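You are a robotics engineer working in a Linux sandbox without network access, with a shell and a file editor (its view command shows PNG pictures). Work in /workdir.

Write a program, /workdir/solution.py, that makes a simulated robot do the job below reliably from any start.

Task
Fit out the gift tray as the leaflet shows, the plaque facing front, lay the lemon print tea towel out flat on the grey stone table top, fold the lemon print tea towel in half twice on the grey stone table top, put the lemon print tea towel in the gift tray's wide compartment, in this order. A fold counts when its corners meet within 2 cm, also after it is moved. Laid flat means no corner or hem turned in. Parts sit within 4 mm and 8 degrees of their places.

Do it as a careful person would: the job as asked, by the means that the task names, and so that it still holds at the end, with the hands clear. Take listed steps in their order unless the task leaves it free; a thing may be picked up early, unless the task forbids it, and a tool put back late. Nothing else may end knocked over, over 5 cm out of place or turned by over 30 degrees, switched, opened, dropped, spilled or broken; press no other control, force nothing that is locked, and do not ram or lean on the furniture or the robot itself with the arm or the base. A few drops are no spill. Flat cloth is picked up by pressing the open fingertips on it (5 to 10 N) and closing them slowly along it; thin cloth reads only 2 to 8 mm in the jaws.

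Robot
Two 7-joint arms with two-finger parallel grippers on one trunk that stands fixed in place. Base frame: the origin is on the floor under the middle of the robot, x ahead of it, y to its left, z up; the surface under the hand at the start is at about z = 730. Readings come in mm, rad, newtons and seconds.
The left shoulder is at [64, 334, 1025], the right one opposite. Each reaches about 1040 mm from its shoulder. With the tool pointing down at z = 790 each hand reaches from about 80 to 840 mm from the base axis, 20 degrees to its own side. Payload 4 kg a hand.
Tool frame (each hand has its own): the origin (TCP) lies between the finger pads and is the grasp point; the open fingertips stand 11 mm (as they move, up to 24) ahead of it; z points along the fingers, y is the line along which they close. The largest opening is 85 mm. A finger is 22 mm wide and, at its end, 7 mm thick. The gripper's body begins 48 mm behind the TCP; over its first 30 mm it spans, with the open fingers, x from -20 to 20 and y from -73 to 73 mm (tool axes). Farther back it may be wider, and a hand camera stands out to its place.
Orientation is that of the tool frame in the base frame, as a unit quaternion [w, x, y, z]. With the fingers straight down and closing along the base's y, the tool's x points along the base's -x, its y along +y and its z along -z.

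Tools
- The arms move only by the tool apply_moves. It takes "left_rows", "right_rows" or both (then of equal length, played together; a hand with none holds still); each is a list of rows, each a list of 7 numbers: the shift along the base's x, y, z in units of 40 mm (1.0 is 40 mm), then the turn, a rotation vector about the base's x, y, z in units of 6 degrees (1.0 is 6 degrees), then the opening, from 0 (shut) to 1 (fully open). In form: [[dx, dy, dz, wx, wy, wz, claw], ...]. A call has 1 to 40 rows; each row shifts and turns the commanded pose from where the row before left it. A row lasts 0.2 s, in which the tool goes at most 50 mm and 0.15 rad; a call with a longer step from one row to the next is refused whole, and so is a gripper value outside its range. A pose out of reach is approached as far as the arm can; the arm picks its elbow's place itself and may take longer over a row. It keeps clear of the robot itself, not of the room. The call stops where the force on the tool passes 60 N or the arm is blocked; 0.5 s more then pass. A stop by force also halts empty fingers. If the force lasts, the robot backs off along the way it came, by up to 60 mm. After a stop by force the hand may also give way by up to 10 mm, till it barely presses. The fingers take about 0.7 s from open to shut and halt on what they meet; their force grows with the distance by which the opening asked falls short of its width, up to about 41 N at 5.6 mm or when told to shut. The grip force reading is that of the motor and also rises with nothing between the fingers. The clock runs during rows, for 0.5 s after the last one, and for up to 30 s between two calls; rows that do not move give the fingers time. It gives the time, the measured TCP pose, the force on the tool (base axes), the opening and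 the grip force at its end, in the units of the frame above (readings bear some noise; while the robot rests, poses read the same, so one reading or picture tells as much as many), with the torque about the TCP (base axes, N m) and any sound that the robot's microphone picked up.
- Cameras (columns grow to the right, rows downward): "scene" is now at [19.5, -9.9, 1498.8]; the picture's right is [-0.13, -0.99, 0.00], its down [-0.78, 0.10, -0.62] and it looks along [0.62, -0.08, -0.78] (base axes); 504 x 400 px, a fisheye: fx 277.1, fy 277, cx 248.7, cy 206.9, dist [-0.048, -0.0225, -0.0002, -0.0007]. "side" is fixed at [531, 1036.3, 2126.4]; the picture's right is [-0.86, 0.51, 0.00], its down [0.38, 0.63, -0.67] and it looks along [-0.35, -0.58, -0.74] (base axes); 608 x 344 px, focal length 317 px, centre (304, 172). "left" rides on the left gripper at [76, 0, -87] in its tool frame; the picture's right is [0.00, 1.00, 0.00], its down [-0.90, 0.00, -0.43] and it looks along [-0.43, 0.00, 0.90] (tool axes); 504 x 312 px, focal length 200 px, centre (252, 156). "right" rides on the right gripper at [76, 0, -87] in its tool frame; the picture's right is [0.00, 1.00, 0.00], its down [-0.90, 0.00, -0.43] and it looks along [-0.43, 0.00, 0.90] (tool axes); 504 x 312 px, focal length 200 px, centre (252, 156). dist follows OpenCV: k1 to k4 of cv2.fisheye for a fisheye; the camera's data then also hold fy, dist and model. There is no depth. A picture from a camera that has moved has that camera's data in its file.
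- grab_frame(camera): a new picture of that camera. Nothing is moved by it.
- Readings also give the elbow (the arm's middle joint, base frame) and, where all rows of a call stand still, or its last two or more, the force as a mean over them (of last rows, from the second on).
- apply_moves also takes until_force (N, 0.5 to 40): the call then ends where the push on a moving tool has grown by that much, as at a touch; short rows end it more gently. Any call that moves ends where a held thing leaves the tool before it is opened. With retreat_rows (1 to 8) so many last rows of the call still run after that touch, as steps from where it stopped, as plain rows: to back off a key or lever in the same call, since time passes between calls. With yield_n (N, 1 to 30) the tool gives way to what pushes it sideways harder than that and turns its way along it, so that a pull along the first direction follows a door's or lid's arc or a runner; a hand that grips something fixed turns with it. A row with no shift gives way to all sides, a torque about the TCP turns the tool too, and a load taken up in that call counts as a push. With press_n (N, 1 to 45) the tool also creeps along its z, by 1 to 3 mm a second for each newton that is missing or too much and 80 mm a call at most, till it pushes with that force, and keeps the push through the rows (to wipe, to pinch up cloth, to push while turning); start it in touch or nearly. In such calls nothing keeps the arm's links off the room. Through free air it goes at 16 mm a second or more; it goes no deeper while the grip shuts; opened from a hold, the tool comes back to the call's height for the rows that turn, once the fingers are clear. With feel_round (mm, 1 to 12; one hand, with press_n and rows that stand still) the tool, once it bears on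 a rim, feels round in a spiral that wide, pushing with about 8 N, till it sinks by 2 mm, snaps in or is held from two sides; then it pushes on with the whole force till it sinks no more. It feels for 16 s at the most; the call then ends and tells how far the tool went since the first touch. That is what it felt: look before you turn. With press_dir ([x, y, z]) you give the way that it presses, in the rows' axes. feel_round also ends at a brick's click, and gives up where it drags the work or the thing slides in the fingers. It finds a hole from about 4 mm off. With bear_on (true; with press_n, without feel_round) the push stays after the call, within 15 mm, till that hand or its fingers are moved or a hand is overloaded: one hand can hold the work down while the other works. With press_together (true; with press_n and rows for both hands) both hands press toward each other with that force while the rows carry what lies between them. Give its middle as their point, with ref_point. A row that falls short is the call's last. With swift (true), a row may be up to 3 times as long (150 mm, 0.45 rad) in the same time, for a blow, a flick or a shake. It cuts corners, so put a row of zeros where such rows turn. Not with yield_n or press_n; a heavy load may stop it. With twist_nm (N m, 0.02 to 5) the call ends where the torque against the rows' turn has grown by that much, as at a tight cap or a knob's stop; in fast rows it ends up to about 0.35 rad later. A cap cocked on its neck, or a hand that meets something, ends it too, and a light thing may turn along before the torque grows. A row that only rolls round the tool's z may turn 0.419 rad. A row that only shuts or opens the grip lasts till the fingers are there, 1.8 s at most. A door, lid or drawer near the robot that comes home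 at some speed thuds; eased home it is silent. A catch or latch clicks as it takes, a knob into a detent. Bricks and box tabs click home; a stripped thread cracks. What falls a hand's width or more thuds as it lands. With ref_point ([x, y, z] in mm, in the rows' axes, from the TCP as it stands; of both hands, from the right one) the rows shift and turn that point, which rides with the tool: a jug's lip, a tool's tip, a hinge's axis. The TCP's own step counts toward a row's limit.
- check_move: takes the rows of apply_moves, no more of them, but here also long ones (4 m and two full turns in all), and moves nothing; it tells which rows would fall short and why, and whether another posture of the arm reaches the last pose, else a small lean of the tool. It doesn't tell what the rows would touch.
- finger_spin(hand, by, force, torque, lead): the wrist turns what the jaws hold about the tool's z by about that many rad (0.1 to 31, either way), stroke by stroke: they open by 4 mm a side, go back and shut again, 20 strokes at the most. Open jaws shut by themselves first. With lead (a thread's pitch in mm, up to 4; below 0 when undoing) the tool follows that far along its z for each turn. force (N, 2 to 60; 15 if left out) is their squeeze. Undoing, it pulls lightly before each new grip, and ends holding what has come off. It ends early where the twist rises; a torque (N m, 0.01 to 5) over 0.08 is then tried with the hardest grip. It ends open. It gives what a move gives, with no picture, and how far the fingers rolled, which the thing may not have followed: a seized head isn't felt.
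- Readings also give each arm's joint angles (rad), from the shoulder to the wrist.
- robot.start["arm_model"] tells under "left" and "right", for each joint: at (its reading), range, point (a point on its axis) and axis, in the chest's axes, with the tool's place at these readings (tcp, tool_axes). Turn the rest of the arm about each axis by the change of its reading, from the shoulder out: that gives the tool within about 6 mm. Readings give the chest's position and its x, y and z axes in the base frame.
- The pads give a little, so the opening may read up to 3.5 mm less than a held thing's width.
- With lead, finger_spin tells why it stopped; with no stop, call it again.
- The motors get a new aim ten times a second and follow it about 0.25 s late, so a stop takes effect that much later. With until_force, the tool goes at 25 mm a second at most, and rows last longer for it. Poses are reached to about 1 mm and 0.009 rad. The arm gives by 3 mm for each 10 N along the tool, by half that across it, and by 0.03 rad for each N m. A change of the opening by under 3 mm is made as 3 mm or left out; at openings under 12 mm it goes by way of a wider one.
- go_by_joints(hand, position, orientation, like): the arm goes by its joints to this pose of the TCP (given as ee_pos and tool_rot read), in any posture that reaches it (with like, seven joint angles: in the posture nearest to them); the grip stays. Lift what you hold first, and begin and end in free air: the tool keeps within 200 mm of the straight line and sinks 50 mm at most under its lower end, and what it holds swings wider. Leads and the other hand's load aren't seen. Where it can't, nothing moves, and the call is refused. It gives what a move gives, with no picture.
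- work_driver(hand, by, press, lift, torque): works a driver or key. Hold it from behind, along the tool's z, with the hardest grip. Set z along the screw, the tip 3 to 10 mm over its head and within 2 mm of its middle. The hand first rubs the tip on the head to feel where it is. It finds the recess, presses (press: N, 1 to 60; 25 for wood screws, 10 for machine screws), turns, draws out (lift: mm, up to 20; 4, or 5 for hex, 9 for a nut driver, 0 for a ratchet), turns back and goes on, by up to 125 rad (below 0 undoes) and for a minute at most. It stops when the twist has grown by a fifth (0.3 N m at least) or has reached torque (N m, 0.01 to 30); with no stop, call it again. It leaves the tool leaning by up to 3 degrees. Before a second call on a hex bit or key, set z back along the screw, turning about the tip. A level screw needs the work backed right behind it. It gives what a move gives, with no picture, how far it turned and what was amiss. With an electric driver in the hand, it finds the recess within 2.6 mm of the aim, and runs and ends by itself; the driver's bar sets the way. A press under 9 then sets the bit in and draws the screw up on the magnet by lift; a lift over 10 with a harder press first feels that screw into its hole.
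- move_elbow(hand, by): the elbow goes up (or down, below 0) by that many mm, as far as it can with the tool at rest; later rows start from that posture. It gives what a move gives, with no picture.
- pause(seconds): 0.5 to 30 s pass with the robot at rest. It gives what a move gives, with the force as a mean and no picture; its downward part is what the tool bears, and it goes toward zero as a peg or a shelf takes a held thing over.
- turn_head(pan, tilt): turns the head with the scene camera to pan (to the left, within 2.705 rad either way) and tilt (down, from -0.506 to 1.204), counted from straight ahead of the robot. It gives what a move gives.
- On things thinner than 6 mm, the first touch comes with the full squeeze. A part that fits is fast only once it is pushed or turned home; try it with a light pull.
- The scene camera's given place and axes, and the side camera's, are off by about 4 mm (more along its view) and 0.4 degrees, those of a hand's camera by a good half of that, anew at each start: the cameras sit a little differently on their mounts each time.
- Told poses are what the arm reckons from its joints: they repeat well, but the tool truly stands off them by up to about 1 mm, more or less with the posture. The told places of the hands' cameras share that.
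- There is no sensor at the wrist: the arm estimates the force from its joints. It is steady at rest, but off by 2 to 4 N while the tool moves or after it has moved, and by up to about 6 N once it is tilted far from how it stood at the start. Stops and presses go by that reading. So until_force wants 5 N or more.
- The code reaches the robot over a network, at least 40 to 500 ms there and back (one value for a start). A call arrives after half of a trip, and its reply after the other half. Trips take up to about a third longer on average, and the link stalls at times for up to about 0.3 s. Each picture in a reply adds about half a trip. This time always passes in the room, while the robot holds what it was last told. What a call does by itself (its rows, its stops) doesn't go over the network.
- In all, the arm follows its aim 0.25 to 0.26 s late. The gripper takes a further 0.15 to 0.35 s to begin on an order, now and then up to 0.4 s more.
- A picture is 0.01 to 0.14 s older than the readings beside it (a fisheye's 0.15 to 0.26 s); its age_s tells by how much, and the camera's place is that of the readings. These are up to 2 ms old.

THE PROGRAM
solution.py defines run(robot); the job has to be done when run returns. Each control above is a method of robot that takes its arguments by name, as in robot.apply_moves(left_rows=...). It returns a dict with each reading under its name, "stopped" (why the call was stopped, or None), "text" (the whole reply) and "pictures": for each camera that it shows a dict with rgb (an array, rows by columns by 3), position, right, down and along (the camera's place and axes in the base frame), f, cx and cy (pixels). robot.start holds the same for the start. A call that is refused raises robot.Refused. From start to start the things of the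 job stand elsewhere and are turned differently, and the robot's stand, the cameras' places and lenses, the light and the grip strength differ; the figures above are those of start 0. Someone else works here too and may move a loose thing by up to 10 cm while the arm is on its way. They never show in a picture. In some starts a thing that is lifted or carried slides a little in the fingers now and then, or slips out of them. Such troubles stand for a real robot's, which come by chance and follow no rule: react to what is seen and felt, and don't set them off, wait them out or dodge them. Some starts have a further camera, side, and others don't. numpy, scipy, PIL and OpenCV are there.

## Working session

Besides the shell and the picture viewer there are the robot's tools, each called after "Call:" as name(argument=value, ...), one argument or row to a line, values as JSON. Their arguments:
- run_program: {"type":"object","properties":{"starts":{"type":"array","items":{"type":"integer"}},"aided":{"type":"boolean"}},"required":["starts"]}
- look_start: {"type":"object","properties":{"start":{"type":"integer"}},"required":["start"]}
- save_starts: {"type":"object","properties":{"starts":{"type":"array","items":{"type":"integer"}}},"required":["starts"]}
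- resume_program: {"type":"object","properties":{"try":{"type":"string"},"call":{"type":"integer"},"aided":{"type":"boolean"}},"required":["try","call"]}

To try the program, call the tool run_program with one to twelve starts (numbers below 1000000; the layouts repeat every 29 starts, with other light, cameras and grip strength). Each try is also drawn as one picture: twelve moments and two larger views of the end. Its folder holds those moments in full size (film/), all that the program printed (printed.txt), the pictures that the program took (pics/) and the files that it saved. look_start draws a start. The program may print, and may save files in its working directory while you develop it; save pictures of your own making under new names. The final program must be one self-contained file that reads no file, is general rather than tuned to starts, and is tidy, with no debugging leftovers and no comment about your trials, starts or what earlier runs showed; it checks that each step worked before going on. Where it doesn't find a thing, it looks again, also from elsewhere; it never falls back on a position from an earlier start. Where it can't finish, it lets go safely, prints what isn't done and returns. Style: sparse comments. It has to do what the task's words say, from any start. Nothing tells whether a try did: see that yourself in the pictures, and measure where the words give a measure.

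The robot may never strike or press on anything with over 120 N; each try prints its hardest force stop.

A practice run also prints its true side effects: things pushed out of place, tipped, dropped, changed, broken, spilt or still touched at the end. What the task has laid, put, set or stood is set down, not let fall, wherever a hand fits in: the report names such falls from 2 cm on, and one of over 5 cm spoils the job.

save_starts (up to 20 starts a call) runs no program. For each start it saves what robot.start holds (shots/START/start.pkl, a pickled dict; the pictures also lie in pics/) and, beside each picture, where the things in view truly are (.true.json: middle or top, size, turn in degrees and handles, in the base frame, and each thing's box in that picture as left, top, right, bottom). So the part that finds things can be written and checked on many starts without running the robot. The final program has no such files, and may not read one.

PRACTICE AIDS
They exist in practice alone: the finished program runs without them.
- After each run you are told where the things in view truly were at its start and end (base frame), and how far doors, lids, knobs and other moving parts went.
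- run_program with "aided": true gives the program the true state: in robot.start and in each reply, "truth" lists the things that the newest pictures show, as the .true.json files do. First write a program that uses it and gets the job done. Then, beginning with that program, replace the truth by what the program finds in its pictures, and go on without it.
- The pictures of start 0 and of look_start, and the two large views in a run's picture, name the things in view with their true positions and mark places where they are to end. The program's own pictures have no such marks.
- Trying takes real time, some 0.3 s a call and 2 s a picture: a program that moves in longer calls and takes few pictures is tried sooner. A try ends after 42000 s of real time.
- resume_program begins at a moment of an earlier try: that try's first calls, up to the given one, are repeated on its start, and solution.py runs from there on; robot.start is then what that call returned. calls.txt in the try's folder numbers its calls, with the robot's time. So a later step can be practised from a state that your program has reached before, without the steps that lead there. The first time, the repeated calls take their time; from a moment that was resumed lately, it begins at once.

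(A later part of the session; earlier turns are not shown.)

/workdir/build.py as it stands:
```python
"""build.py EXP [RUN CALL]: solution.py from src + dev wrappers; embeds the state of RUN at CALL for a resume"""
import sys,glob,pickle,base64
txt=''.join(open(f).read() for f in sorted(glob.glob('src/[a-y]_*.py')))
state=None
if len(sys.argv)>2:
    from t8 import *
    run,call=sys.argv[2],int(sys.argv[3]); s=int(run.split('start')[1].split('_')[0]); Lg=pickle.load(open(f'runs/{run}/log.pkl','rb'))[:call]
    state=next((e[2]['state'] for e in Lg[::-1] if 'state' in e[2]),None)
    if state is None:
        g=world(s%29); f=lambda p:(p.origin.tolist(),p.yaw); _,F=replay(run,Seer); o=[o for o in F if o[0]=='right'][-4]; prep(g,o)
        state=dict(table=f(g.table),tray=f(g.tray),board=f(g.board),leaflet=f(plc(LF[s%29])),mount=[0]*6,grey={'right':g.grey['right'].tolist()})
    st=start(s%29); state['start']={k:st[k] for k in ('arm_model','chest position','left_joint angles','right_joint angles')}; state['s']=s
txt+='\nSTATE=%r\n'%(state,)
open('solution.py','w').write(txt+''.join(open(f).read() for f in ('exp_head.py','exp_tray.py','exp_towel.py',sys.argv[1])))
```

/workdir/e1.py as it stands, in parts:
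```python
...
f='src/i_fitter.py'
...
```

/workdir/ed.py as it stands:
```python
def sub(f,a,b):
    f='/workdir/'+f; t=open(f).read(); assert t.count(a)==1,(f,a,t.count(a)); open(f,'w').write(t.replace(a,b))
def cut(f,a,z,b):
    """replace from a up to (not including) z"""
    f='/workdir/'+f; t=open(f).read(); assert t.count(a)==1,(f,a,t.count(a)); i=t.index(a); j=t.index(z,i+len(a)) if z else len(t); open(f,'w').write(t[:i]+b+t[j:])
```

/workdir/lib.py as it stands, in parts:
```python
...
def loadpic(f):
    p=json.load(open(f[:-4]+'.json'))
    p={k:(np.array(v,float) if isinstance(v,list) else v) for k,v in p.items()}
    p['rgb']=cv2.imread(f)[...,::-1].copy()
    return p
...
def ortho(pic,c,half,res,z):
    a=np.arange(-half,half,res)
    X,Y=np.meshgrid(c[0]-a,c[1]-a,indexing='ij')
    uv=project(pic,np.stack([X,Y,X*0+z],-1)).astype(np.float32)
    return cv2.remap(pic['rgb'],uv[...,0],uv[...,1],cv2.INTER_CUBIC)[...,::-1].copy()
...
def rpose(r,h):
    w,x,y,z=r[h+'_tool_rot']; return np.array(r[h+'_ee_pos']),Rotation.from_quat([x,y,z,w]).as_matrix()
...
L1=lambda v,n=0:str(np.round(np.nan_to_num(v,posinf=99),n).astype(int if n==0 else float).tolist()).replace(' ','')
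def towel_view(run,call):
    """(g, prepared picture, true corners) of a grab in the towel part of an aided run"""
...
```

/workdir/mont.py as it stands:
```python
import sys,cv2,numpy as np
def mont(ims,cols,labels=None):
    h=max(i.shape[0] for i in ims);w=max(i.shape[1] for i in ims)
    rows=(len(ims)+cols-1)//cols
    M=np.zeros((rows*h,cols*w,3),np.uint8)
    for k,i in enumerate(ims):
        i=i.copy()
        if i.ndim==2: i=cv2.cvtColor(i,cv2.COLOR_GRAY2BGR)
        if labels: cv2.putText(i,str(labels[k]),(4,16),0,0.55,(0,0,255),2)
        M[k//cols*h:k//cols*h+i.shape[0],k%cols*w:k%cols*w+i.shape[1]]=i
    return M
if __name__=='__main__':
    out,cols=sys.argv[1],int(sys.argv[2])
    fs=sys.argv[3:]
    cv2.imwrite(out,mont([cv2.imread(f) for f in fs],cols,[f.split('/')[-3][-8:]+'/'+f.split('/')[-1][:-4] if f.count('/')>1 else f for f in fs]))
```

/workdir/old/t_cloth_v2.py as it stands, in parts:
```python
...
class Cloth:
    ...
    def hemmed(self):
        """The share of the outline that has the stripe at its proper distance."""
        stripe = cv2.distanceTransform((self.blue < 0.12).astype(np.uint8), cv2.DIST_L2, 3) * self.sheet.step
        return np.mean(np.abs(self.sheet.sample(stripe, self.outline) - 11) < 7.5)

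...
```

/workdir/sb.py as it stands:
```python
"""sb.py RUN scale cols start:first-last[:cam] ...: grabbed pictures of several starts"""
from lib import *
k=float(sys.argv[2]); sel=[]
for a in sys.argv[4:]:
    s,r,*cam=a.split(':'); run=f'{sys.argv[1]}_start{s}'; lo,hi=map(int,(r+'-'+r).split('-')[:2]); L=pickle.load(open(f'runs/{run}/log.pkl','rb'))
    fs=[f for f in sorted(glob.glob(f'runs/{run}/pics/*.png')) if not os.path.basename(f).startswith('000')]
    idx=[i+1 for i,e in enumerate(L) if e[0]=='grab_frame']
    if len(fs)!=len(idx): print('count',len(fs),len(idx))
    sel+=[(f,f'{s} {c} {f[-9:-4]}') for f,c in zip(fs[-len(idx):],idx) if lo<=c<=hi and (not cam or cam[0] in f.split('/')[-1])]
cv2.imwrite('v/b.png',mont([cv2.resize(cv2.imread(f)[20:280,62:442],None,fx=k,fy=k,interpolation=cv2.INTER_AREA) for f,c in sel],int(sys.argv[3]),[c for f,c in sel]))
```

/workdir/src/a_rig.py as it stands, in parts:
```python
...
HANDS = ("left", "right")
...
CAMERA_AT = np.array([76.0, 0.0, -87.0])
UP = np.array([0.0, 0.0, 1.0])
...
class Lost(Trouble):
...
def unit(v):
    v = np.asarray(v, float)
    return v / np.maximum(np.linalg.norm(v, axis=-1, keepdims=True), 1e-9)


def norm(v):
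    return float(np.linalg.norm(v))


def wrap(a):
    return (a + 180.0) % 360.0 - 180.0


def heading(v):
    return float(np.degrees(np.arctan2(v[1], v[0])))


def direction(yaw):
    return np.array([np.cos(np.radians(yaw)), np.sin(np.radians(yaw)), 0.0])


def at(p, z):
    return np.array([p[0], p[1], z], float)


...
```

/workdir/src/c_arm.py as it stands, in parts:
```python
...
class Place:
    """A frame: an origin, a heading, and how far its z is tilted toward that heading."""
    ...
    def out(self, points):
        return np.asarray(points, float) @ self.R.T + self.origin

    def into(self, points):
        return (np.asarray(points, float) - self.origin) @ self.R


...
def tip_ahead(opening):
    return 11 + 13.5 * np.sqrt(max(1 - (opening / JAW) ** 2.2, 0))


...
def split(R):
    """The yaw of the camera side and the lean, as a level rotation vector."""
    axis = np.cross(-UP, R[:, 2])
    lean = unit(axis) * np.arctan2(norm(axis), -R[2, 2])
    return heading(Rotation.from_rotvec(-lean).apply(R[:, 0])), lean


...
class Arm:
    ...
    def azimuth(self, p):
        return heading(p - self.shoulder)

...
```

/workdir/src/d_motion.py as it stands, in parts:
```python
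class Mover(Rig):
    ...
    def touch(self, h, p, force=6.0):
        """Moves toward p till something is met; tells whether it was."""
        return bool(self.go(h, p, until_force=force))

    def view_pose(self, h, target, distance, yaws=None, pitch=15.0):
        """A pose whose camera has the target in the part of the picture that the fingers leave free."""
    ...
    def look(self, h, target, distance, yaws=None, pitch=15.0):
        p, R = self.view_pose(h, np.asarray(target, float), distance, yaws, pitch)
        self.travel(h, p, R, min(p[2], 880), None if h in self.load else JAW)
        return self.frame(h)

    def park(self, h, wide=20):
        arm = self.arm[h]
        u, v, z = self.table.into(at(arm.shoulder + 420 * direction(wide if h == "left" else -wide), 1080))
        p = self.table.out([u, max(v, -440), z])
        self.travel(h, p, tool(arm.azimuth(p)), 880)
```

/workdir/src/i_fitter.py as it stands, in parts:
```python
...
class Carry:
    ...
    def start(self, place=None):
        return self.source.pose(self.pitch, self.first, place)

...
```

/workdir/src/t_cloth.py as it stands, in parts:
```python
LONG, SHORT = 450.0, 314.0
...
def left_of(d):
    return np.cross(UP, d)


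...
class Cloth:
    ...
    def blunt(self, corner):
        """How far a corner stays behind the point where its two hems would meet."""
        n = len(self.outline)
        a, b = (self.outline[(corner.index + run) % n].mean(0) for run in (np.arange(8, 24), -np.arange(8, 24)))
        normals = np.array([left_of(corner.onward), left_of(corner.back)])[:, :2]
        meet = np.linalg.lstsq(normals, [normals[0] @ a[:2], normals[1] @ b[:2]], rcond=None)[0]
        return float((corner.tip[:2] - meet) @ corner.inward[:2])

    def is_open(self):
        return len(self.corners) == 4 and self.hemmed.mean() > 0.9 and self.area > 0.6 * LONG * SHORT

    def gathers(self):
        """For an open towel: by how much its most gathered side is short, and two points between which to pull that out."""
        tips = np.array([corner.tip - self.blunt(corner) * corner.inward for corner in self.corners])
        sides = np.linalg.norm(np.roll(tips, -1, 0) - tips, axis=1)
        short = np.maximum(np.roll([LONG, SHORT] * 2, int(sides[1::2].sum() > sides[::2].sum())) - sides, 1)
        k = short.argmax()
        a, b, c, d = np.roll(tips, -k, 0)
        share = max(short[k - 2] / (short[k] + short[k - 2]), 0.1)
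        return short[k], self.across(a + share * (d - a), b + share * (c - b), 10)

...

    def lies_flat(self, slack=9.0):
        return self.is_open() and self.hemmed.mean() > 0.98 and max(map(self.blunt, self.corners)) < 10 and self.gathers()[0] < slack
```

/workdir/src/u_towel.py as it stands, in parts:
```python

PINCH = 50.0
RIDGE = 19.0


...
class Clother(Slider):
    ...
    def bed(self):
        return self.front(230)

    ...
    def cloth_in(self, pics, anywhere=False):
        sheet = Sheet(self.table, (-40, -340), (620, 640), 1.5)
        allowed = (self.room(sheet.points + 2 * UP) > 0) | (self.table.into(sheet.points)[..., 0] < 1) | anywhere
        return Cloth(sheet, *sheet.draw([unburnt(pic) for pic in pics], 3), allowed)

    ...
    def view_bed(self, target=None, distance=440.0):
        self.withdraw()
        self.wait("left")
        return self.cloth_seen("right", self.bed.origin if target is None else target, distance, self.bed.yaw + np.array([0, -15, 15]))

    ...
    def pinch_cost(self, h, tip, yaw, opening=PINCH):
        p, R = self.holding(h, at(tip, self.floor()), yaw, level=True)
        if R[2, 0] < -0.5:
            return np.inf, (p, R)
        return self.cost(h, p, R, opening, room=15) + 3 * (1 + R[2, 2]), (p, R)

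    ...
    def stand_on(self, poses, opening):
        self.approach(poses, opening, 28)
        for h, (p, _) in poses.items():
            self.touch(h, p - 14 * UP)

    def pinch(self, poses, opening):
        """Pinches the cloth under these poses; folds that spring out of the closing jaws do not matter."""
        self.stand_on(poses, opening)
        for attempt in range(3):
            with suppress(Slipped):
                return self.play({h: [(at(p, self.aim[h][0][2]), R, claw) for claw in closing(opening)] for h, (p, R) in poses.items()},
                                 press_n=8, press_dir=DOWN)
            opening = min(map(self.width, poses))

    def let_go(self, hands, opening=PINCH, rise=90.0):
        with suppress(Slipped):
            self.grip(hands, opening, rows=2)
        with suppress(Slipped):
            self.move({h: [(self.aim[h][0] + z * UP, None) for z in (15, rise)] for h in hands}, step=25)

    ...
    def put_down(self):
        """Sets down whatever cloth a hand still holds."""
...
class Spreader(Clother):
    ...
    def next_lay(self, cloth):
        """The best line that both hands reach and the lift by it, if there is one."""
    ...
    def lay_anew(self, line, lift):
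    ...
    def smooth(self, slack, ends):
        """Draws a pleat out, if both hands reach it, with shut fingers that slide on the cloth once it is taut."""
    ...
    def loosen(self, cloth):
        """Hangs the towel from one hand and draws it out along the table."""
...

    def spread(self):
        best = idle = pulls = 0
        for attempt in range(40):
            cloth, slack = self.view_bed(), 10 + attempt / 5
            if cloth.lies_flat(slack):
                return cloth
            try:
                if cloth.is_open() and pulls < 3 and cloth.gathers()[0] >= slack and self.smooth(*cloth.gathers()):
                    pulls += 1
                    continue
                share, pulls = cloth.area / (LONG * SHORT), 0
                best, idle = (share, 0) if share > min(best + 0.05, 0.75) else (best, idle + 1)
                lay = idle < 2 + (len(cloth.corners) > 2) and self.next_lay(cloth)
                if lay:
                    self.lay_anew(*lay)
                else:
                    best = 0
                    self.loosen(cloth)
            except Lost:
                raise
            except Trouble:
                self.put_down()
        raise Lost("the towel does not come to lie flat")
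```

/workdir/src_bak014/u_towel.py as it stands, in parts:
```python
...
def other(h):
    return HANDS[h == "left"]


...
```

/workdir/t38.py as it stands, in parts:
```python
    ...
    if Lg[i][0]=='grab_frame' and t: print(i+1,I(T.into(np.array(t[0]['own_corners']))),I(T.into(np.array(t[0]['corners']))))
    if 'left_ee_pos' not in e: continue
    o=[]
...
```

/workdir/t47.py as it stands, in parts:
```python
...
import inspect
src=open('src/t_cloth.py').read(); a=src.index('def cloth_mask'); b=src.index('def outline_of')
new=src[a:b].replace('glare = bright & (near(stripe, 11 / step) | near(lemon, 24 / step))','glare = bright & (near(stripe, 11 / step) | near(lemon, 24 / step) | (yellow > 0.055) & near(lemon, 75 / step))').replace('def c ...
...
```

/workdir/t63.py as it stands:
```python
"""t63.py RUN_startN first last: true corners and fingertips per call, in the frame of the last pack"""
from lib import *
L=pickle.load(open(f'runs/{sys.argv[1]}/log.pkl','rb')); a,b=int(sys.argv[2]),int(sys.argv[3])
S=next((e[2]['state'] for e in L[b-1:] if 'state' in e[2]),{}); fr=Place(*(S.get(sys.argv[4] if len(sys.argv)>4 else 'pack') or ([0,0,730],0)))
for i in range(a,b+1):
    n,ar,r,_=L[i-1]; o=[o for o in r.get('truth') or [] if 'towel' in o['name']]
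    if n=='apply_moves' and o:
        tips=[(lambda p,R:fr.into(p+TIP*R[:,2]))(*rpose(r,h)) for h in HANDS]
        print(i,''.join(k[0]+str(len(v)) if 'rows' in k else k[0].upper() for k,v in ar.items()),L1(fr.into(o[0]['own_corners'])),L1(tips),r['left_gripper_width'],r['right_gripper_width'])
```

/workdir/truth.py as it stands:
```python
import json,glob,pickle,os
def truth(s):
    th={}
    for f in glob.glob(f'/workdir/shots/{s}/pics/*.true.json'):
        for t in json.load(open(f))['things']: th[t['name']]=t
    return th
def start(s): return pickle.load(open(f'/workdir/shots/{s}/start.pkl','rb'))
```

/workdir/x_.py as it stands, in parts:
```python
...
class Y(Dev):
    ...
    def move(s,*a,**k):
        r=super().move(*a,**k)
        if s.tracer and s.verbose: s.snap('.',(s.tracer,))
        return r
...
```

Call:
resume_program(
  try="074_start181",
  call=397,
  aided=true,
)

```text
start 181: the program ran to its end; ended at 1135 s after 65 calls; force stops 0; side effects: none; picture: runs/079_start181/film.png
truly, at the start (base frame, mm): wooden gift tray middle [403.0, -730.0, 748.0], turned -7.0 degrees; tray divider middle [412.0, -18.0, 761.0], turned -85.0 degrees; blue gift cup middle [358.0, 23.0, 764.0], turned 141.0 degrees; yellow gift cup middle [416.0, 167.0, 749.0], turned -135.0 degrees; green gift cup middle [287.0, 165.0, 749.0], turned -33.0 degrees; citrus candle middle [484.0, 26.0, 764.0], turned -4.0 degrees; gift plaque middle [526.0, 79.0, 768.0], turned -85.0 degrees; lemon print tea towel middle [341.0, -320.0, 751.0], its own corners [[431.0, -318.0, 731.0], [328.0, -194.0, 731.0], [274.0, -433.0, 731.0], [440.0, -325.0, 749.0]], 28% lying open; grey stone table top top [597.0, -311.0, 730.0], turned 85.0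 degrees; gift tray's wide compartment top [357.0, -724.0, 736.0], turned -7.0 degrees; cup board middle [407.0, 41.0, 740.0], turned -85.0 degrees
truly, at the end (base frame, mm): wooden gift tray middle [403.0, -730.0, 748.0], turned -7.0 degrees; tray divider middle [457.0, -737.0, 759.0], turned -7.0 degrees; blue gift cup middle [490.0, -840.0, 764.0], turned -167.0 degrees; yellow gift cup middle [498.0, -783.0, 764.0], turned -141.0 degrees; green gift cup middle [505.0, -725.0, 764.0], turned 65.0 degrees; citrus candle middle [511.0, -667.0, 765.0], turned 63.0 degrees; gift plaque middle [517.0, -628.0, 768.0], turned -8.0 degrees; lemon print tea towel middle [404.0, -107.0, 732.0], its own corners [[337.0, -284.0, 731.0], [336.0, -279.0, 742.0], [264.0, 24.0, 731.0], [289.0, 7.0, 731.0]], 51% lying open; grey stone table top top [597.0, -311.0, 730.0], turned 85.0 degrees; folded blue t-shirt middle [649.0, 512.0, 781.0], turned -94.0 degrees; folded blue t-shirt middle [649.0, 507.0, 761.0], turned -93.0 degrees; folded blue t-shirt middle [648.0, 513.0, 740.0], turned -96.0 degrees; terracotta tile middle [456.0, 537.0, 734.0], turned -95.0 degrees
```

```bash
cd /workdir; cut -c1-150 runs/079_start181/out.txt; ls runs/079_start181/pics/*.png | tr '\n' ' '; python3 - <<'E'
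from lib import *
fs=[f for f in sorted(glob.glob('runs/079_start181/pics/*.png')) if '/000' not in f][-9:]
cv2.imwrite('v/b.png',mont([cv2.resize(cv2.imread(f),(504,312)) for f in fs],3,[f[-13:] for f in fs]))
E
```

```text
S1r a=0.99 n=4 [293, 445, 299, 433] [3, 7, 3, 10] hem=0.99 c=5 t=957 r=17 [[377, 516, 8], [413, 73, 1], [115, 46, 1], [82, 478, 22]] 0.97 85.2 85.2
nolook 0
nolook 1
nolook 2
nolook 3
   shear 2
   pinch right 2.8/5 left 2.8/6
hanging 16
edge -208.22232776244033 -17.421271822342817
B [35, 185]
   [-243,185] [[-289,-152,-30],[-299,-142,-29],[-207,153,-28],[-185,137,-21]]
   [-143,178] [[-264,-128,-17],[-274,-117,-7],[-178,176,-12],[-165,165,-19]]
   [88,5] [[-118,-161,1],[-117,-154,13],[-121,156,2],[-121,151,1]]
   gaps [5,14] 361
B [45, 175]
   [-253,175] [[-280,-157,-36],[-301,-142,16],[-225,150,-38],[-193,137,-35]]
   [-143,168] [[-270,-125,-29],[-280,-117,-20],[-176,175,-27],[-165,164,-30]]
   [88,5] [[-120,-159,1],[-117,-156,13],[-120,158,2],[-120,153,1]]
   gaps [5,13] 492
B [35, 190]
   [-243,190] [[-287,-152,-25],[-299,-144,-20],[-210,153,-23],[-186,137,-20]]
   [-143,183] [[-268,-128,-13],[-274,-119,-3],[-174,175,-12],[-167,167,-16]]
   [88,5] [[-120,-160,1],[-118,-154,13],[-121,158,2],[-121,153,1]]
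   gaps [5,13] 630
A []
   [-118,192] [[-177,-160,1],[-182,-155,6],[-180,158,-4],[-168,155,1]]
   [88,5] [[-119,-160,1],[-117,-156,13],[-121,157,3],[-119,153,1]]
   gaps [5,13] 759
A []
   [-118,192] [[-176,-162,1],[-182,-156,6],[-182,156,-3],[-156,134,1]]
   [88,5] [[-119,-160,1],[-117,-156,13],[-120,156,1],[-99,134,1]]
   gaps [13,30] 897
O []
   [88,5] [[-120,-160,1],[-118,-156,12],[-121,156,1],[-100,135,1]]
   gaps [12,30] 1000
B [35, 185]
   [-243,185] [[-270,-161,-29],[-304,-120,18],[-213,152,-31],[-187,128,-20]]
   [-143,178] [[-270,-128,-20],[-278,-118,-10],[-180,176,-17],[-171,148,-5]]
   [88,5] [[-120,-161,1],[-118,-155,13],[-121,157,2],[-121,152,1]]
   gaps [5,13] 1149
B [35, 185]
   [-243,185] [[-283,-156,-31],[-299,-145,-26],[-213,153,-30],[-186,135,-26]]
   [-143,178] [[-271,-128,-20],[-278,-120,-10],[-179,175,-18],[-165,163,-23]]
   [88,5] [[-121,-161,1],[-119,-155,13],[-122,156,2],[-121,151,1]]
   gaps [5,13] 1315
A []
   [-118,192] [[-177,-162,1],[-183,-157,6],[-186,155,-4],[-160,132,1]]
   [88,5] [[-121,-162,1],[-119,-157,12],[-121,156,1],[-100,134,1]]
   gaps [12,30] 1438
S2r a=0.52 n=2 c=64 t=1135 r=1511 [[140, 5, 1], [138, 10, 12], [43, 306, 1], [69, 291, 1]] 0.51 85.2 85.2
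runs/079_start181/pics/454_right.png runs/079_start181/pics/458_right.png runs/079_start181/pics/460_right.png runs/079_start181/pics/475_scene.png runs/079_start181/pics/476_left.png runs/079_start181/pics/477_right.png runs/079_start181/pics/520_right.png runs/079_start181/pics/522_right.png 
```

View /workdir/v/b.png

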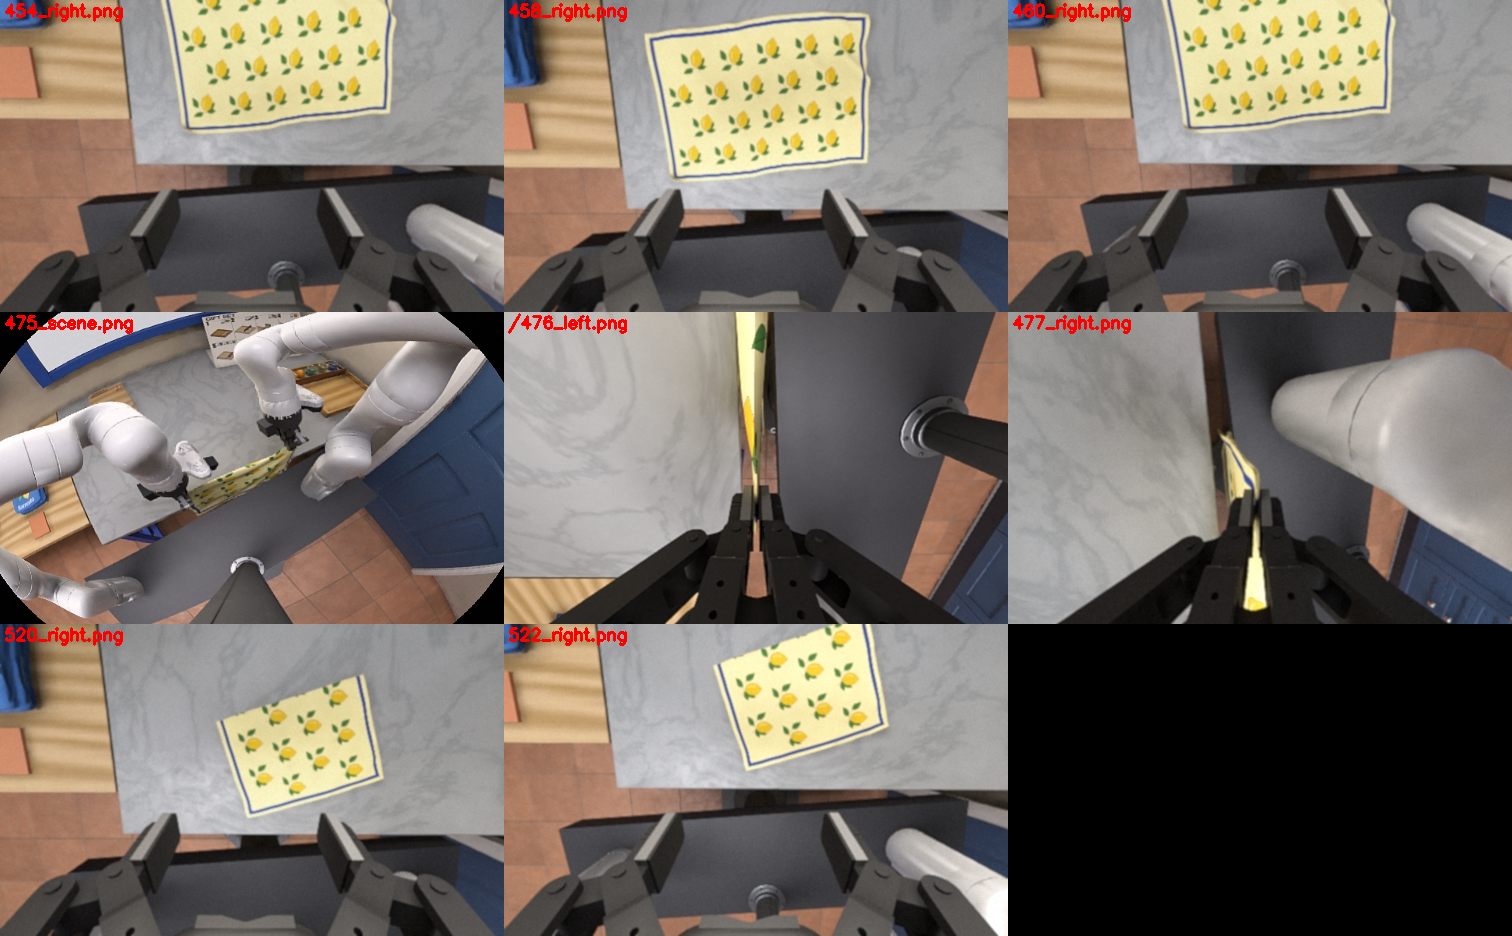

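```bash
cd /workdir && python3 - <<'E'
from lib import *
ims=[]
for f in ('454_right','458_right','477_right'):
    p=loadpic(f'runs/079_start181/pics/{f}.png'); print(L1(p['position']))
    im=ortho(p,(150,-50),520,2,740)[180:360]
    for x in (100,150,200): 
        r=(670-x)//2-180; im[r,::6]=(0,0,255)
    ims.append(im)
for s in (4,9,12,21,25):
    fs=[f for f in sorted(glob.glob(f'runs/07[23]_start*/pics/*scene.png')) if int(f.split('start')[1][:3])%29==s]
    if fs:
        p=loadpic(fs[0]); im=ortho(p,(150,-50),520,2,740)[180:360]
        for x in (100,150,200): 
            r=(670-x)//2-180; im[r,::6]=(0,0,255)
        ims.append(im)
cv2.imwrite('v/b.png',mont([cv2.resize(i,None,fx=1.4,fy=1.4) for i in ims],2))
print(start(0)['arm_model']['right'])
E
```

```text
[324,54,1167]
[430,2,1169]
[195,-361,1023]
{'at': [-0.05323, 0.21782, 0.54786, 1.52193, -0.11554, 1.43449, -2.53352], 'range': [[-3.05433, 3.05433], [-2.19911, 2.19911], [-3.05433, 3.05433], [0.03491, 2.53073], [-3.05433, 3.05433], [-2.04204, 2.04204], [-3.05433, 3.05433]], 'point': [[60.0, -330.0, -128.4], [59.7, -335.4, 0.0], [104.8, -344.2, 205.4], [153.7, -341.3, 410.1], [326.9, -453.7, 380.9], [413.3, -513.3, 366.5], [413.4, -512.9, 199.0]], 'axis': [[0.0, 0.0, 1.0], [0.0532, 0.9986, 0.0], [-0.2158, 0.0115, -0.9764], [0.5533, 0.8254, -0.1125], [-0.8142, 0.5644, 0.1366], [0.5699, 0.8217, 0.0017], [-0.0004, -0.0018, 1.0]], 'slides': [False, False, False, False, False, False, False], 'tcp': [413.5, -512.6, 57.0], 'tool_axes': [[-1.0, -0.0016, -0.0004], [-0.0016, 1.0, 0.0018], [0.0004, 0.0018, -1.0]]}
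```

View /workdir/v/b.png

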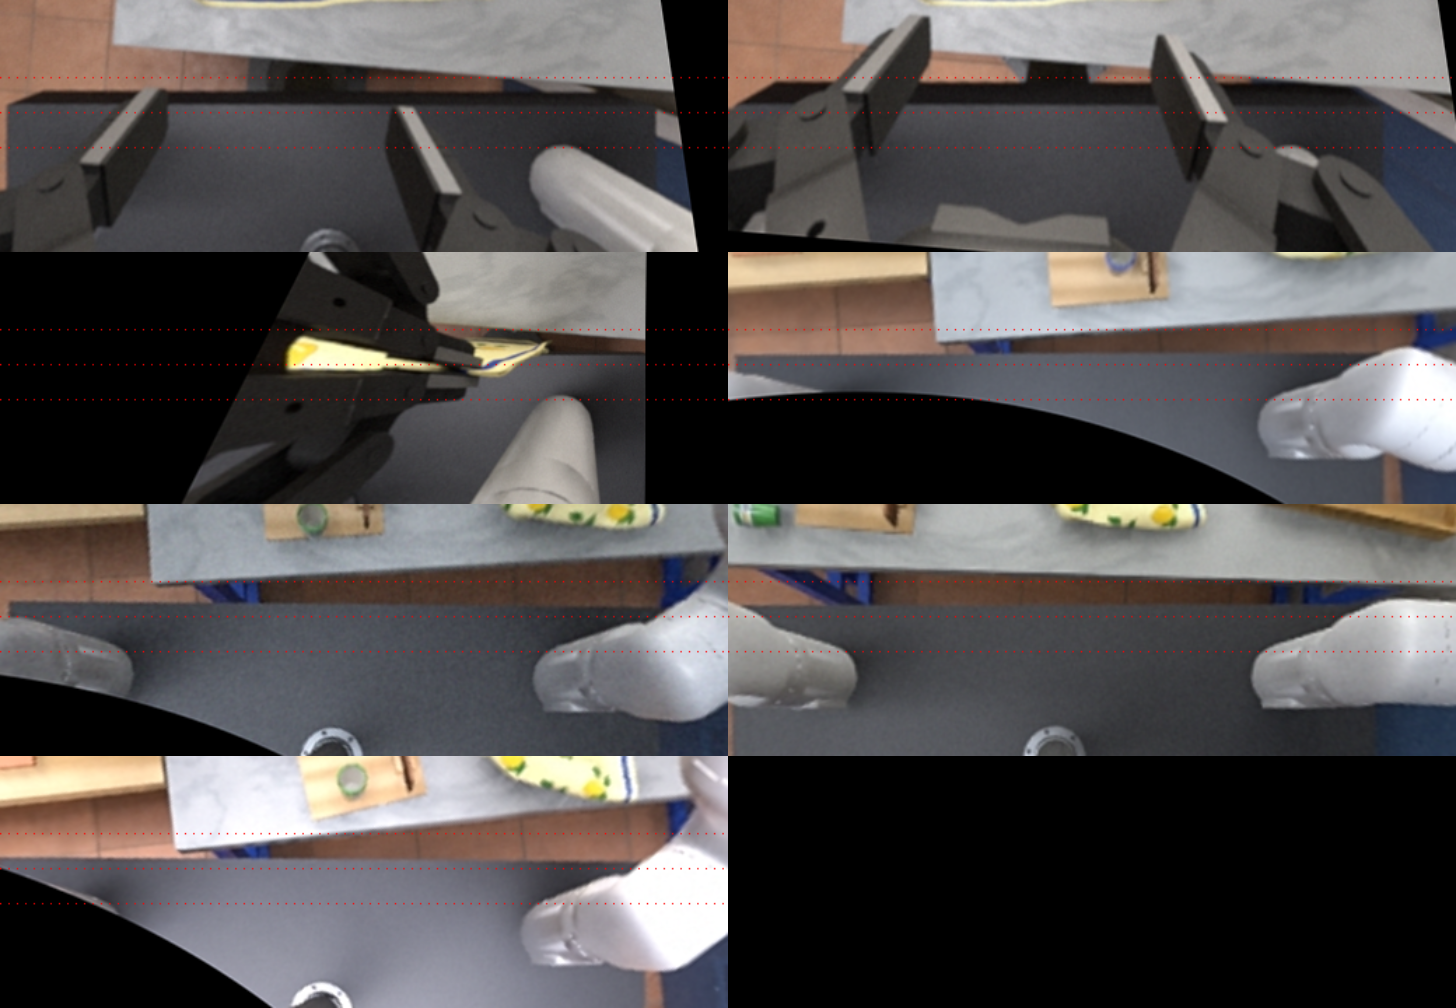

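```bash
cd /workdir && grep -v "^ *!" runs/078_start181/out.txt | cut -c1-140 | head -16; python3 - <<'E'
from lib import *
L=pickle.load(open('runs/078_start181/log.pkl','rb'))
for i,(n,a,r,_) in enumerate(L[:16],1):
    o=[o for o in r.get('truth') or [] if 'towel' in o['name']]
    if n=='apply_moves' and o:
        C=np.array(o[0]['own_corners'],float)
        if 'fr' not in globals(): fr=Place(at(C[3],730),heading(unit(C[2]-C[3])+unit(C[0]-C[3])))
        p,R=rpose(r,'right'); print(i,L1(fr.into(C[3])),L1(fr.into(p+tip_ahead(r['right_gripper_width'])*R[:,2])),r['right_gripper_width'],end=' | ')
import re
E_=[]
for f in sorted(glob.glob('runs/074_*/out.txt')):
    for l in open(f):
        m=re.match(r'S(\d+)r .*?c=(\d+).*?(\[\[.*\]\]) ([\d.]+)',l)
        if m and float(m[4])>0.985:
            g,pic,co=towel_view(f.split('/')[1],int(m[2]))
            try: c=g.cloth_in([pic])
            except Trouble: continue
            for n in c.corners:
                t=min(co,key=lambda q:norm(q-n.tip))
                if t[2]<733 and norm(t-n.tip)<15: d=n.tip-c.blunt(n)*n.inward-t; E_.append((d@n.inward,d@left_of(n.inward),c.blunt(n)))
print(len(E_),np.mean(E_,0).round(1),np.std(E_,0).round(1))
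E
sed -n '/    def travel/,/^$/p;/    def dodged/,/^$/p' src/d_motion.py; grep -n "class Dev" -A45 build.py dbg*.py 2>/dev/null | grep -n "def cloth_seen" -A9 | cut -c1-260
```

```text
36 6 8 cover 7.1 side 0.6 [69,488,0]/13 [83,477,0]/13 2.5 [68,488,1]/10
  recurl [75,482,4]/15 [64,489,6]/8
  recurl [88,470,2]/13 [69,485,13]/13
42 3 8 cover 3.2 side -0.9 [62,492,1]/8 [80,480,0]/16 2.8 [60,496,4]/13
  recurl [84,477,1]/17 [61,495,13]/13
42 7 8 cover 10.1 side -1.1 [52,503,0]/8 [69,493,0]/15 2.8 [43,510,7]/10
  recurl [69,490,1]/15 [48,505,13]/13
32 4 8 cover 4.7 side -0.6 [39,513,0]/8 [52,505,0]/14 2.5 [34,517,5]/11
  recurl [62,496,3]/15 [39,513,12]/12
48 4 8 cover 5.6 side -0.5 [30,521,0]/8 [48,509,0]/15 2.8 [28,522,1]/14
  recurl [38,517,6]/15 [22,526,5]/12
  recurl [51,507,3]/15 [26,523,12]/12
36 2 8 cover 5.2 side -2.4 [15,535,1]/8 [30,525,0]/14 2.8 [13,536,4]/13
  recurl [40,516,3]/16 [17,532,11]/12
  recurl [43,515,2]/15 [17,533,11]/12
2 [0,0,22] [37,-1,28] 36.0 | 3 [0,1,22] [37,0,1] 36.3 | 4 [-16,-1,4] [11,-1,4] 36.0 | 5 [-16,-1,4] [9,0,5] 36.0 | 6 [-16,0,0] [9,0,1] 36.3 | 7 [1,0,0] [8,1,1] 2.5 | 9 [-17,-1,1] [8,0,2] 36.3 | 10 [-17,-1,1] [9,-1,38] 36.3 | 11 [-17,-1,1] [-33,-3,22] 0.0 | 12 [-17,-1,1] [-32,-3,0] 0.0 | 13 [-6,-2,7] [8,-3,4] 0.0 | 14 [-9,-1,4] [7,-2,1] 0.0 | 15 [-21,-2,6] [7,-2,42] 0.0 | 16 [-21,-2,6] [-38,-3,26] 0.0 | 11 [-1.1 -1.2  3.8] [3.  2.3 1.4]
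    def dodged(self, h, p, R):
        """A pose on the way, shifted off the wall and the leaflet as far as is needed."""
        low = [name for name in self.solids if name not in ("room", "leaflet")]
        for shift in sorted(((u, v, 0) for u in range(-120, 61, 20) for v in range(0, 221, 20)), key=norm):
            q = p + self.table.R @ shift
            if self.clearance(h, q, R, JAW, low, self.load.get(h)) > 18 and (not any(shift) or self.arm[h].strain(q, R) < 1):
                return q, R
        return p, R

    def travel(self, h, p, R, height=0.0, opening=None, step=45.0):
        """Goes to a pose by way of the given height."""
        for limit in (1.6, 1.2, 0):
            self.unwind(h, limit)
            claw = self.claw[h] if opening is None else opening / JAW
            way = [(q, S, claw) for q, S in self.route(h, p, R, height)]
            for k, stage in enumerate(self.stages(h, [way[0][:2]] + way[1:])):
                if k:
                    self.raise_elbow(h, 20)
                if self.move({h: stage}, step=step):
                    break
            if self.there(h, p, R):
                return self.raise_elbow(h, 25 if self.room(np.array(self.now[h + "_elbow"]), ["room"]) < 170 else 60)
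            self.aim[h] = self.pose(h)
            back = unit(at(self.arm[h].shoulder + [420, 0, 0] - self.pos(h), 0))
            self.go(h, self.pos(h) + 25 * back + [0, 0, 20 if self.pos(h)[2] < 1000 else -20])
            self.raise_elbow(h)
        raise Trouble(f"the {h} hand does not get to {np.round(p)}")
```

```bash
cd /workdir && python3 - <<'E'
from ed import *
sub('src/t_cloth.py','''    def is_open(self):''','''    def sharp(self, corner):
        return corner.tip - self.blunt(corner) * corner.inward

    def is_open(self):''')
sub('src/t_cloth.py','np.array([corner.tip - self.blunt(corner) * corner.inward for corner in self.corners])','np.array([self.sharp(corner) for corner in self.corners])')
cut('src/t_cloth.py','    def lies_flat(',None,'''    def lies_flat(self, slack, blunt):
        return self.is_open() and self.hemmed.mean() > 0.98 and max(map(self.blunt, self.corners)) < blunt and self.gathers()[0] < slack
''')
sub('src/u_towel.py','''PINCH = 50.0
RIDGE = 19.0
''','''PINCH, CRIMP, RIDGE = 50.0, 40.0, 19.0
''')
cut('src/u_towel.py','    def spread(self):',None,'''    def curl(self, corner):
        """How high a corner stands, by how blunt it looks from outside, and where its tip would lie."""
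        hands = HANDS if self.bed.into(corner.tip)[1] > 0 else HANDS[::-1]
        for swing, h in product((0, 25, -25, 50, -50, 75, -75), hands):
            with suppress(Trouble):
                yaw = heading(corner.inward) + swing
                view = h, corner.tip - 120 * direction(yaw), 180, yaw + np.array([90, -90])
                self.view_pose(*view)
                self.park(other(h), 30)
                pic = self.look(*view)
                cloth = self.cloth_in([pic])
                for nook in (nook for nook in cloth.tips if norm(nook.tip - corner.tip) < 45):
                    ray = nook.tip - pic["position"]
                    slope = ray @ corner.inward / -ray[2]
                    return 13.5 * (np.sqrt(slope ** 2 + max(cloth.blunt(nook) - 3, 0) / 6.75) - slope), cloth.sharp(nook)
        return 0.0, corner.tip

    def crimp(self, tip, inward):
        """Strokes a standing corner out and pinches it, so that its crease is bent the other way."""
        spot, options = tip + (CRIMP / 2 + 7) * inward, []
        for h, yaw in product(HANDS, heading(inward) + np.array([90, -90])):
            cost, pose = self.pinch_cost(h, spot, yaw, CRIMP)
            options.append((cost + (wrap(yaw - self.arm[h].azimuth(spot)) / 150) ** 2, h, pose))
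        cost, h, (p, R) = min(options, key=lambda option: option[0])
        if cost < np.inf:
            self.park(other(h), 30)
            self.stand_on({h: (p + 30 * inward, R)}, CRIMP)
            p = at(p, self.aim[h][0][2])
            self.move({h: [(p + 4 * UP + s * inward, R) for s in (30, 0)]}, step=8)
            self.touch(h, p - 10 * UP)
            self.gather({h: (p, R)}, CRIMP)
            self.let_go([h], CRIMP)

    def uncurl(self, cloth):
        """Tells whether a corner had to be flattened."""
        curled = False
        for corner, attempt in product(sorted(cloth.corners, key=lambda corner: -corner.tip[1]), range(1)):
            for attempt in range(3):
                height, tip = self.curl(corner)
                if height < 7 + attempt:
                    break
                self.crimp((2 * tip + cloth.sharp(corner)) / 3, corner.inward)
                curled = True
        return curled

    def spread(self):
        best = idle = pulls = crimps = 0
        for attempt in range(40):
            cloth, slack = self.view_bed(), 10 + attempt / 5
            try:
                if not crimps and cloth.lies_flat(slack, 14) and self.uncurl(cloth):
                    pulls, crimps = 1, 1
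                elif cloth.lies_flat(slack, 10):
                    return cloth
                elif cloth.is_open() and pulls < 3 and cloth.gathers()[0] >= slack and self.smooth(*cloth.gathers()):
                    pulls += 1
                else:
                    share, pulls, crimps = cloth.area / (LONG * SHORT), 0, 0
                    best, idle = (share, 0) if share > min(best + 0.05, 0.75) else (best, idle + 1)
                    lay = idle < 2 + (len(cloth.corners) > 2) and self.next_lay(cloth)
                    if lay:
                        self.lay_anew(*lay)
                    else:
                        best = 0
                        self.loosen(cloth)
            except Lost:
                raise
            except Trouble:
                self.put_down()
        raise Lost("the towel does not come to lie flat")
''')
sub('src/u_towel.py','for corner, attempt in product(sorted(cloth.corners, key=lambda corner: -corner.tip[1]), range(1)):','for corner in sorted(cloth.corners, key=lambda corner: -corner.tip[1]):')
E
grep -n "lies_flat(\|def " build.py | head; grep -ln "class Dev" *.py; cat > t67.py <<'E'
from lib import *
import re
for f in sorted(glob.glob('runs/07[04]_*/out.txt')):
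    prev=None
    for l in open(f):
        m=re.match(r'S(\d+)r .*?c=(\d+).*?(\[\[.*\]\]) ([\d.]+)',l)
        if not m: continue
        if prev and float(prev[4])>0.95 and 0.47<float(m[4])<0.56:
            g,pic,co=towel_view(f.split('/')[1],int(prev[2])); out=[]
            for k,c in enumerate(co):
                c=at(c,730); inward=unit(at(unit(co[k-1]-c)+unit(co[(k+1)%4]-c),0)); hands = HANDS if g.bed.into(c)[1] > 0 else HANDS[::-1]; r='NONE'+L1(c[:2])
                for swing, h in product((0, 25, -25, 50, -50, 75, -75), hands):
                    try:
                        yaw=heading(inward)+swing; p,R=g.view_pose(h,c-120*direction(yaw),180,yaw+np.array([90,-90])); ray=c-p-R@CAMERA_AT
                        r='%s%d/%.1f'%(h[0],swing,ray@inward/-ray[2]); break
                    except Trouble: pass
                cost=min(g.pinch_cost(h,c+27*inward,heading(inward)+s,40)[0] for h in HANDS for s in (90,-90))
                out.append(r+('' if cost<2 else '!%.0f'%min(cost,99)))
            print(f[14:17],*out,end=' | ')
        prev=m
E
python3 t67.py
```

```text
exp_towel.py
solution.py
145 l0/0.7 r0/0.7 l0/0.7 l0/0.7 | 145 l0/0.7 r0/0.7 l0/0.7 r0/0.7 | 147 r0/0.7 l0/0.7 r0/0.7 l0/0.7 | 147 l0/0.7 l0/0.7 l0/0.7 r0/0.7 | 149 r0/0.7 l0/0.7 r0/0.7 l0/0.7 | 150 l0/0.7 r0/0.7 l0/0.7 r0/0.7 | 150 r0/0.7 l25/0.5 r0/0.7 l0/0.7 | 151 l0/0.7 r0/0.7 l0/0.7 r0/0.7 | 151 r0/0.7 l0/0.7 r0/0.7 l0/0.7 | 151 l0/0.7 r0/0.7 l0/0.7 r0/0.7 | 152 r0/0.7 l0/0.7 r0/0.7 l0/0.7 | 153 l0/0.7 r0/0.7 l0/0.7 l0/0.7 | 155 r0/0.7 l0/0.7 r0/0.7 l0/0.7 | 181 l0/0.7 r0/0.7 l0/0.7 l0/0.7 | 182 l0/0.7 r0/0.7 r0/0.7 l0/0.7 | 183 r0/0.7 l0/0.7 r0/0.7 l0/0.7 | 183 r0/0.7 l0/0.7 r0/0.7 l0/0.7 | 185 r0/0.7 l0/0.7 r0/0.7 r50/0.6 | 186 l0/0.7 r0/0.7 l0/0.7 r0/0.7 | 186 l0/0.7 r0/0.7 l0/0.7 r0/0.7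 | 187 r0/0.7 l0/0.7 r0/0.7 l0/0.7 | 188 l0/0.7 r0/0.7 l0/0.7 r0/0.7 | 190 l0/0.7 r50/0.4 l0/0.7 r0/0.7 | 191 r0/0.7 l0/0.7 l0/0.7 r0/0.7 | 192 l0/0.7 r0/0.7 l0/0.7 r0/0.7 | 192 r0/0.7 l0/0.7 r0/0.7 l0/0.7 | 
```

```bash
cd /workdir && python3 - <<'E'
from ed import *
sub('src/u_towel.py','''        """Pinches the cloth under these poses; folds that spring out of the closing jaws do not matter."""
        self.stand_on(poses, opening)
''','''        self.stand_on(poses, opening)
        self.gather(poses, opening)

    def gather(self, poses, opening):
        """Shuts the fingers along the cloth; folds that spring out of them do not matter."""
''')
from lib import *
import re
sel=[]
for f in sorted(glob.glob('runs/07[04]_*/out.txt')):
    for l in open(f):
        m=re.match(r' +traced c=(\d+) (\d+)',l)
        if m:
            Lg=pickle.load(open(f[:-7]+'log.pkl','rb')); c=int(m[1])
            print(f[5:17],c,m[2],[(e[2]['left_gripper_width'],round(e[2]['left_ee_pos'][2]-730)) for e in Lg[c-2:c+6] if 'left_gripper_width' in e[2]])
E
grep "^TRAY" runs/074_start191/out.txt; python3 t63.py 074_start191 395 404;  python3 sb.py 074 1.0 4 191:404 185:352 188:409 190:386 191:416 185:363 188:421 190:397
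```

```text
074_start183 691 9 [(4.8, 25), (4.8, 25), (4.4, 225), (4.4, 47), (26.4, 106), (44.4, 107)]
074_start185 352 19 [(4.4, 27), (4.4, 27), (4.1, 225), (4.1, 47), (26.0, 107), (44.0, 107)]
074_start186 612 29 [(4.5, 24), (4.5, 24), (4.5, 225), (4.5, 46), (26.4, 107), (44.4, 107)]
074_start187 385 14 [(4.4, 27), (4.4, 27), (4.0, 226), (4.0, 47), (26.0, 106), (44.1, 106)]
074_start188 409 14 [(4.3, 26), (4.3, 26), (4.3, 226), (4.3, 48), (26.4, 110), (44.6, 109)]
074_start190 386 13 [(5.3, 25), (5.3, 25), (4.5, 226), (4.5, 48), (26.3, 107), (44.5, 107)]
074_start191 404 30 [(4.1, 26), (4.1, 26), (3.6, 225), (3.6, 47), (25.7, 108), (43.7, 107)]
074_start192 630 13 [(4.4, 25), (4.4, 25), (4.4, 222), (4.4, 47), (26.3, 107), (44.4, 107)]
TRAY 1.00 [229,120,204,185] [8,11] gap 48 [[-131,-100,7],[-85,-85,7],[-119,-92,12],[-131,-88,12]] 46 c=416
395 r38PP [[-115,80,3],[-110,80,1],[-115,68,6],[-113,78,4]] [[11,103,57],[90,66,-4]] 68.4 61.9
396 r3 [[-116,79,3],[-112,79,1],[-111,72,13],[-107,83,7]] [[11,103,57],[85,66,13]] 68.4 4.8
397 l4 [[-116,79,3],[-112,79,1],[-110,73,12],[-106,84,7]] [[17,55,27],[85,65,13]] 85.2 4.8
398 r4 [[-117,78,3],[-112,79,1],[-107,73,7],[-106,83,6]] [[17,55,27],[68,65,64]] 85.2 3.1
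399 l5 [[-105,82,3],[-101,81,1],[-100,74,6],[-97,85,6]] [[26,15,28],[68,65,64]] 68.4 3.1
400 l8r8 [[-107,82,2],[-103,81,1],[-100,75,9],[-97,86,8]] [[21,29,21],[85,66,13]] 36.5 3.1
401 r1U [[-107,82,2],[-103,80,1],[-99,75,9],[-96,86,8]] [[21,29,20],[85,66,11]] 36.5 3.1
402 l11 [[-111,75,15],[-106,78,2],[-100,70,26],[-97,77,29]] [[-78,47,19],[85,66,11]] 33.1 3.1
403 l8 [[-109,78,16],[-105,83,2],[-99,73,27],[-96,79,31]] [[-78,57,11],[85,66,11]] 4.1 3.1
```

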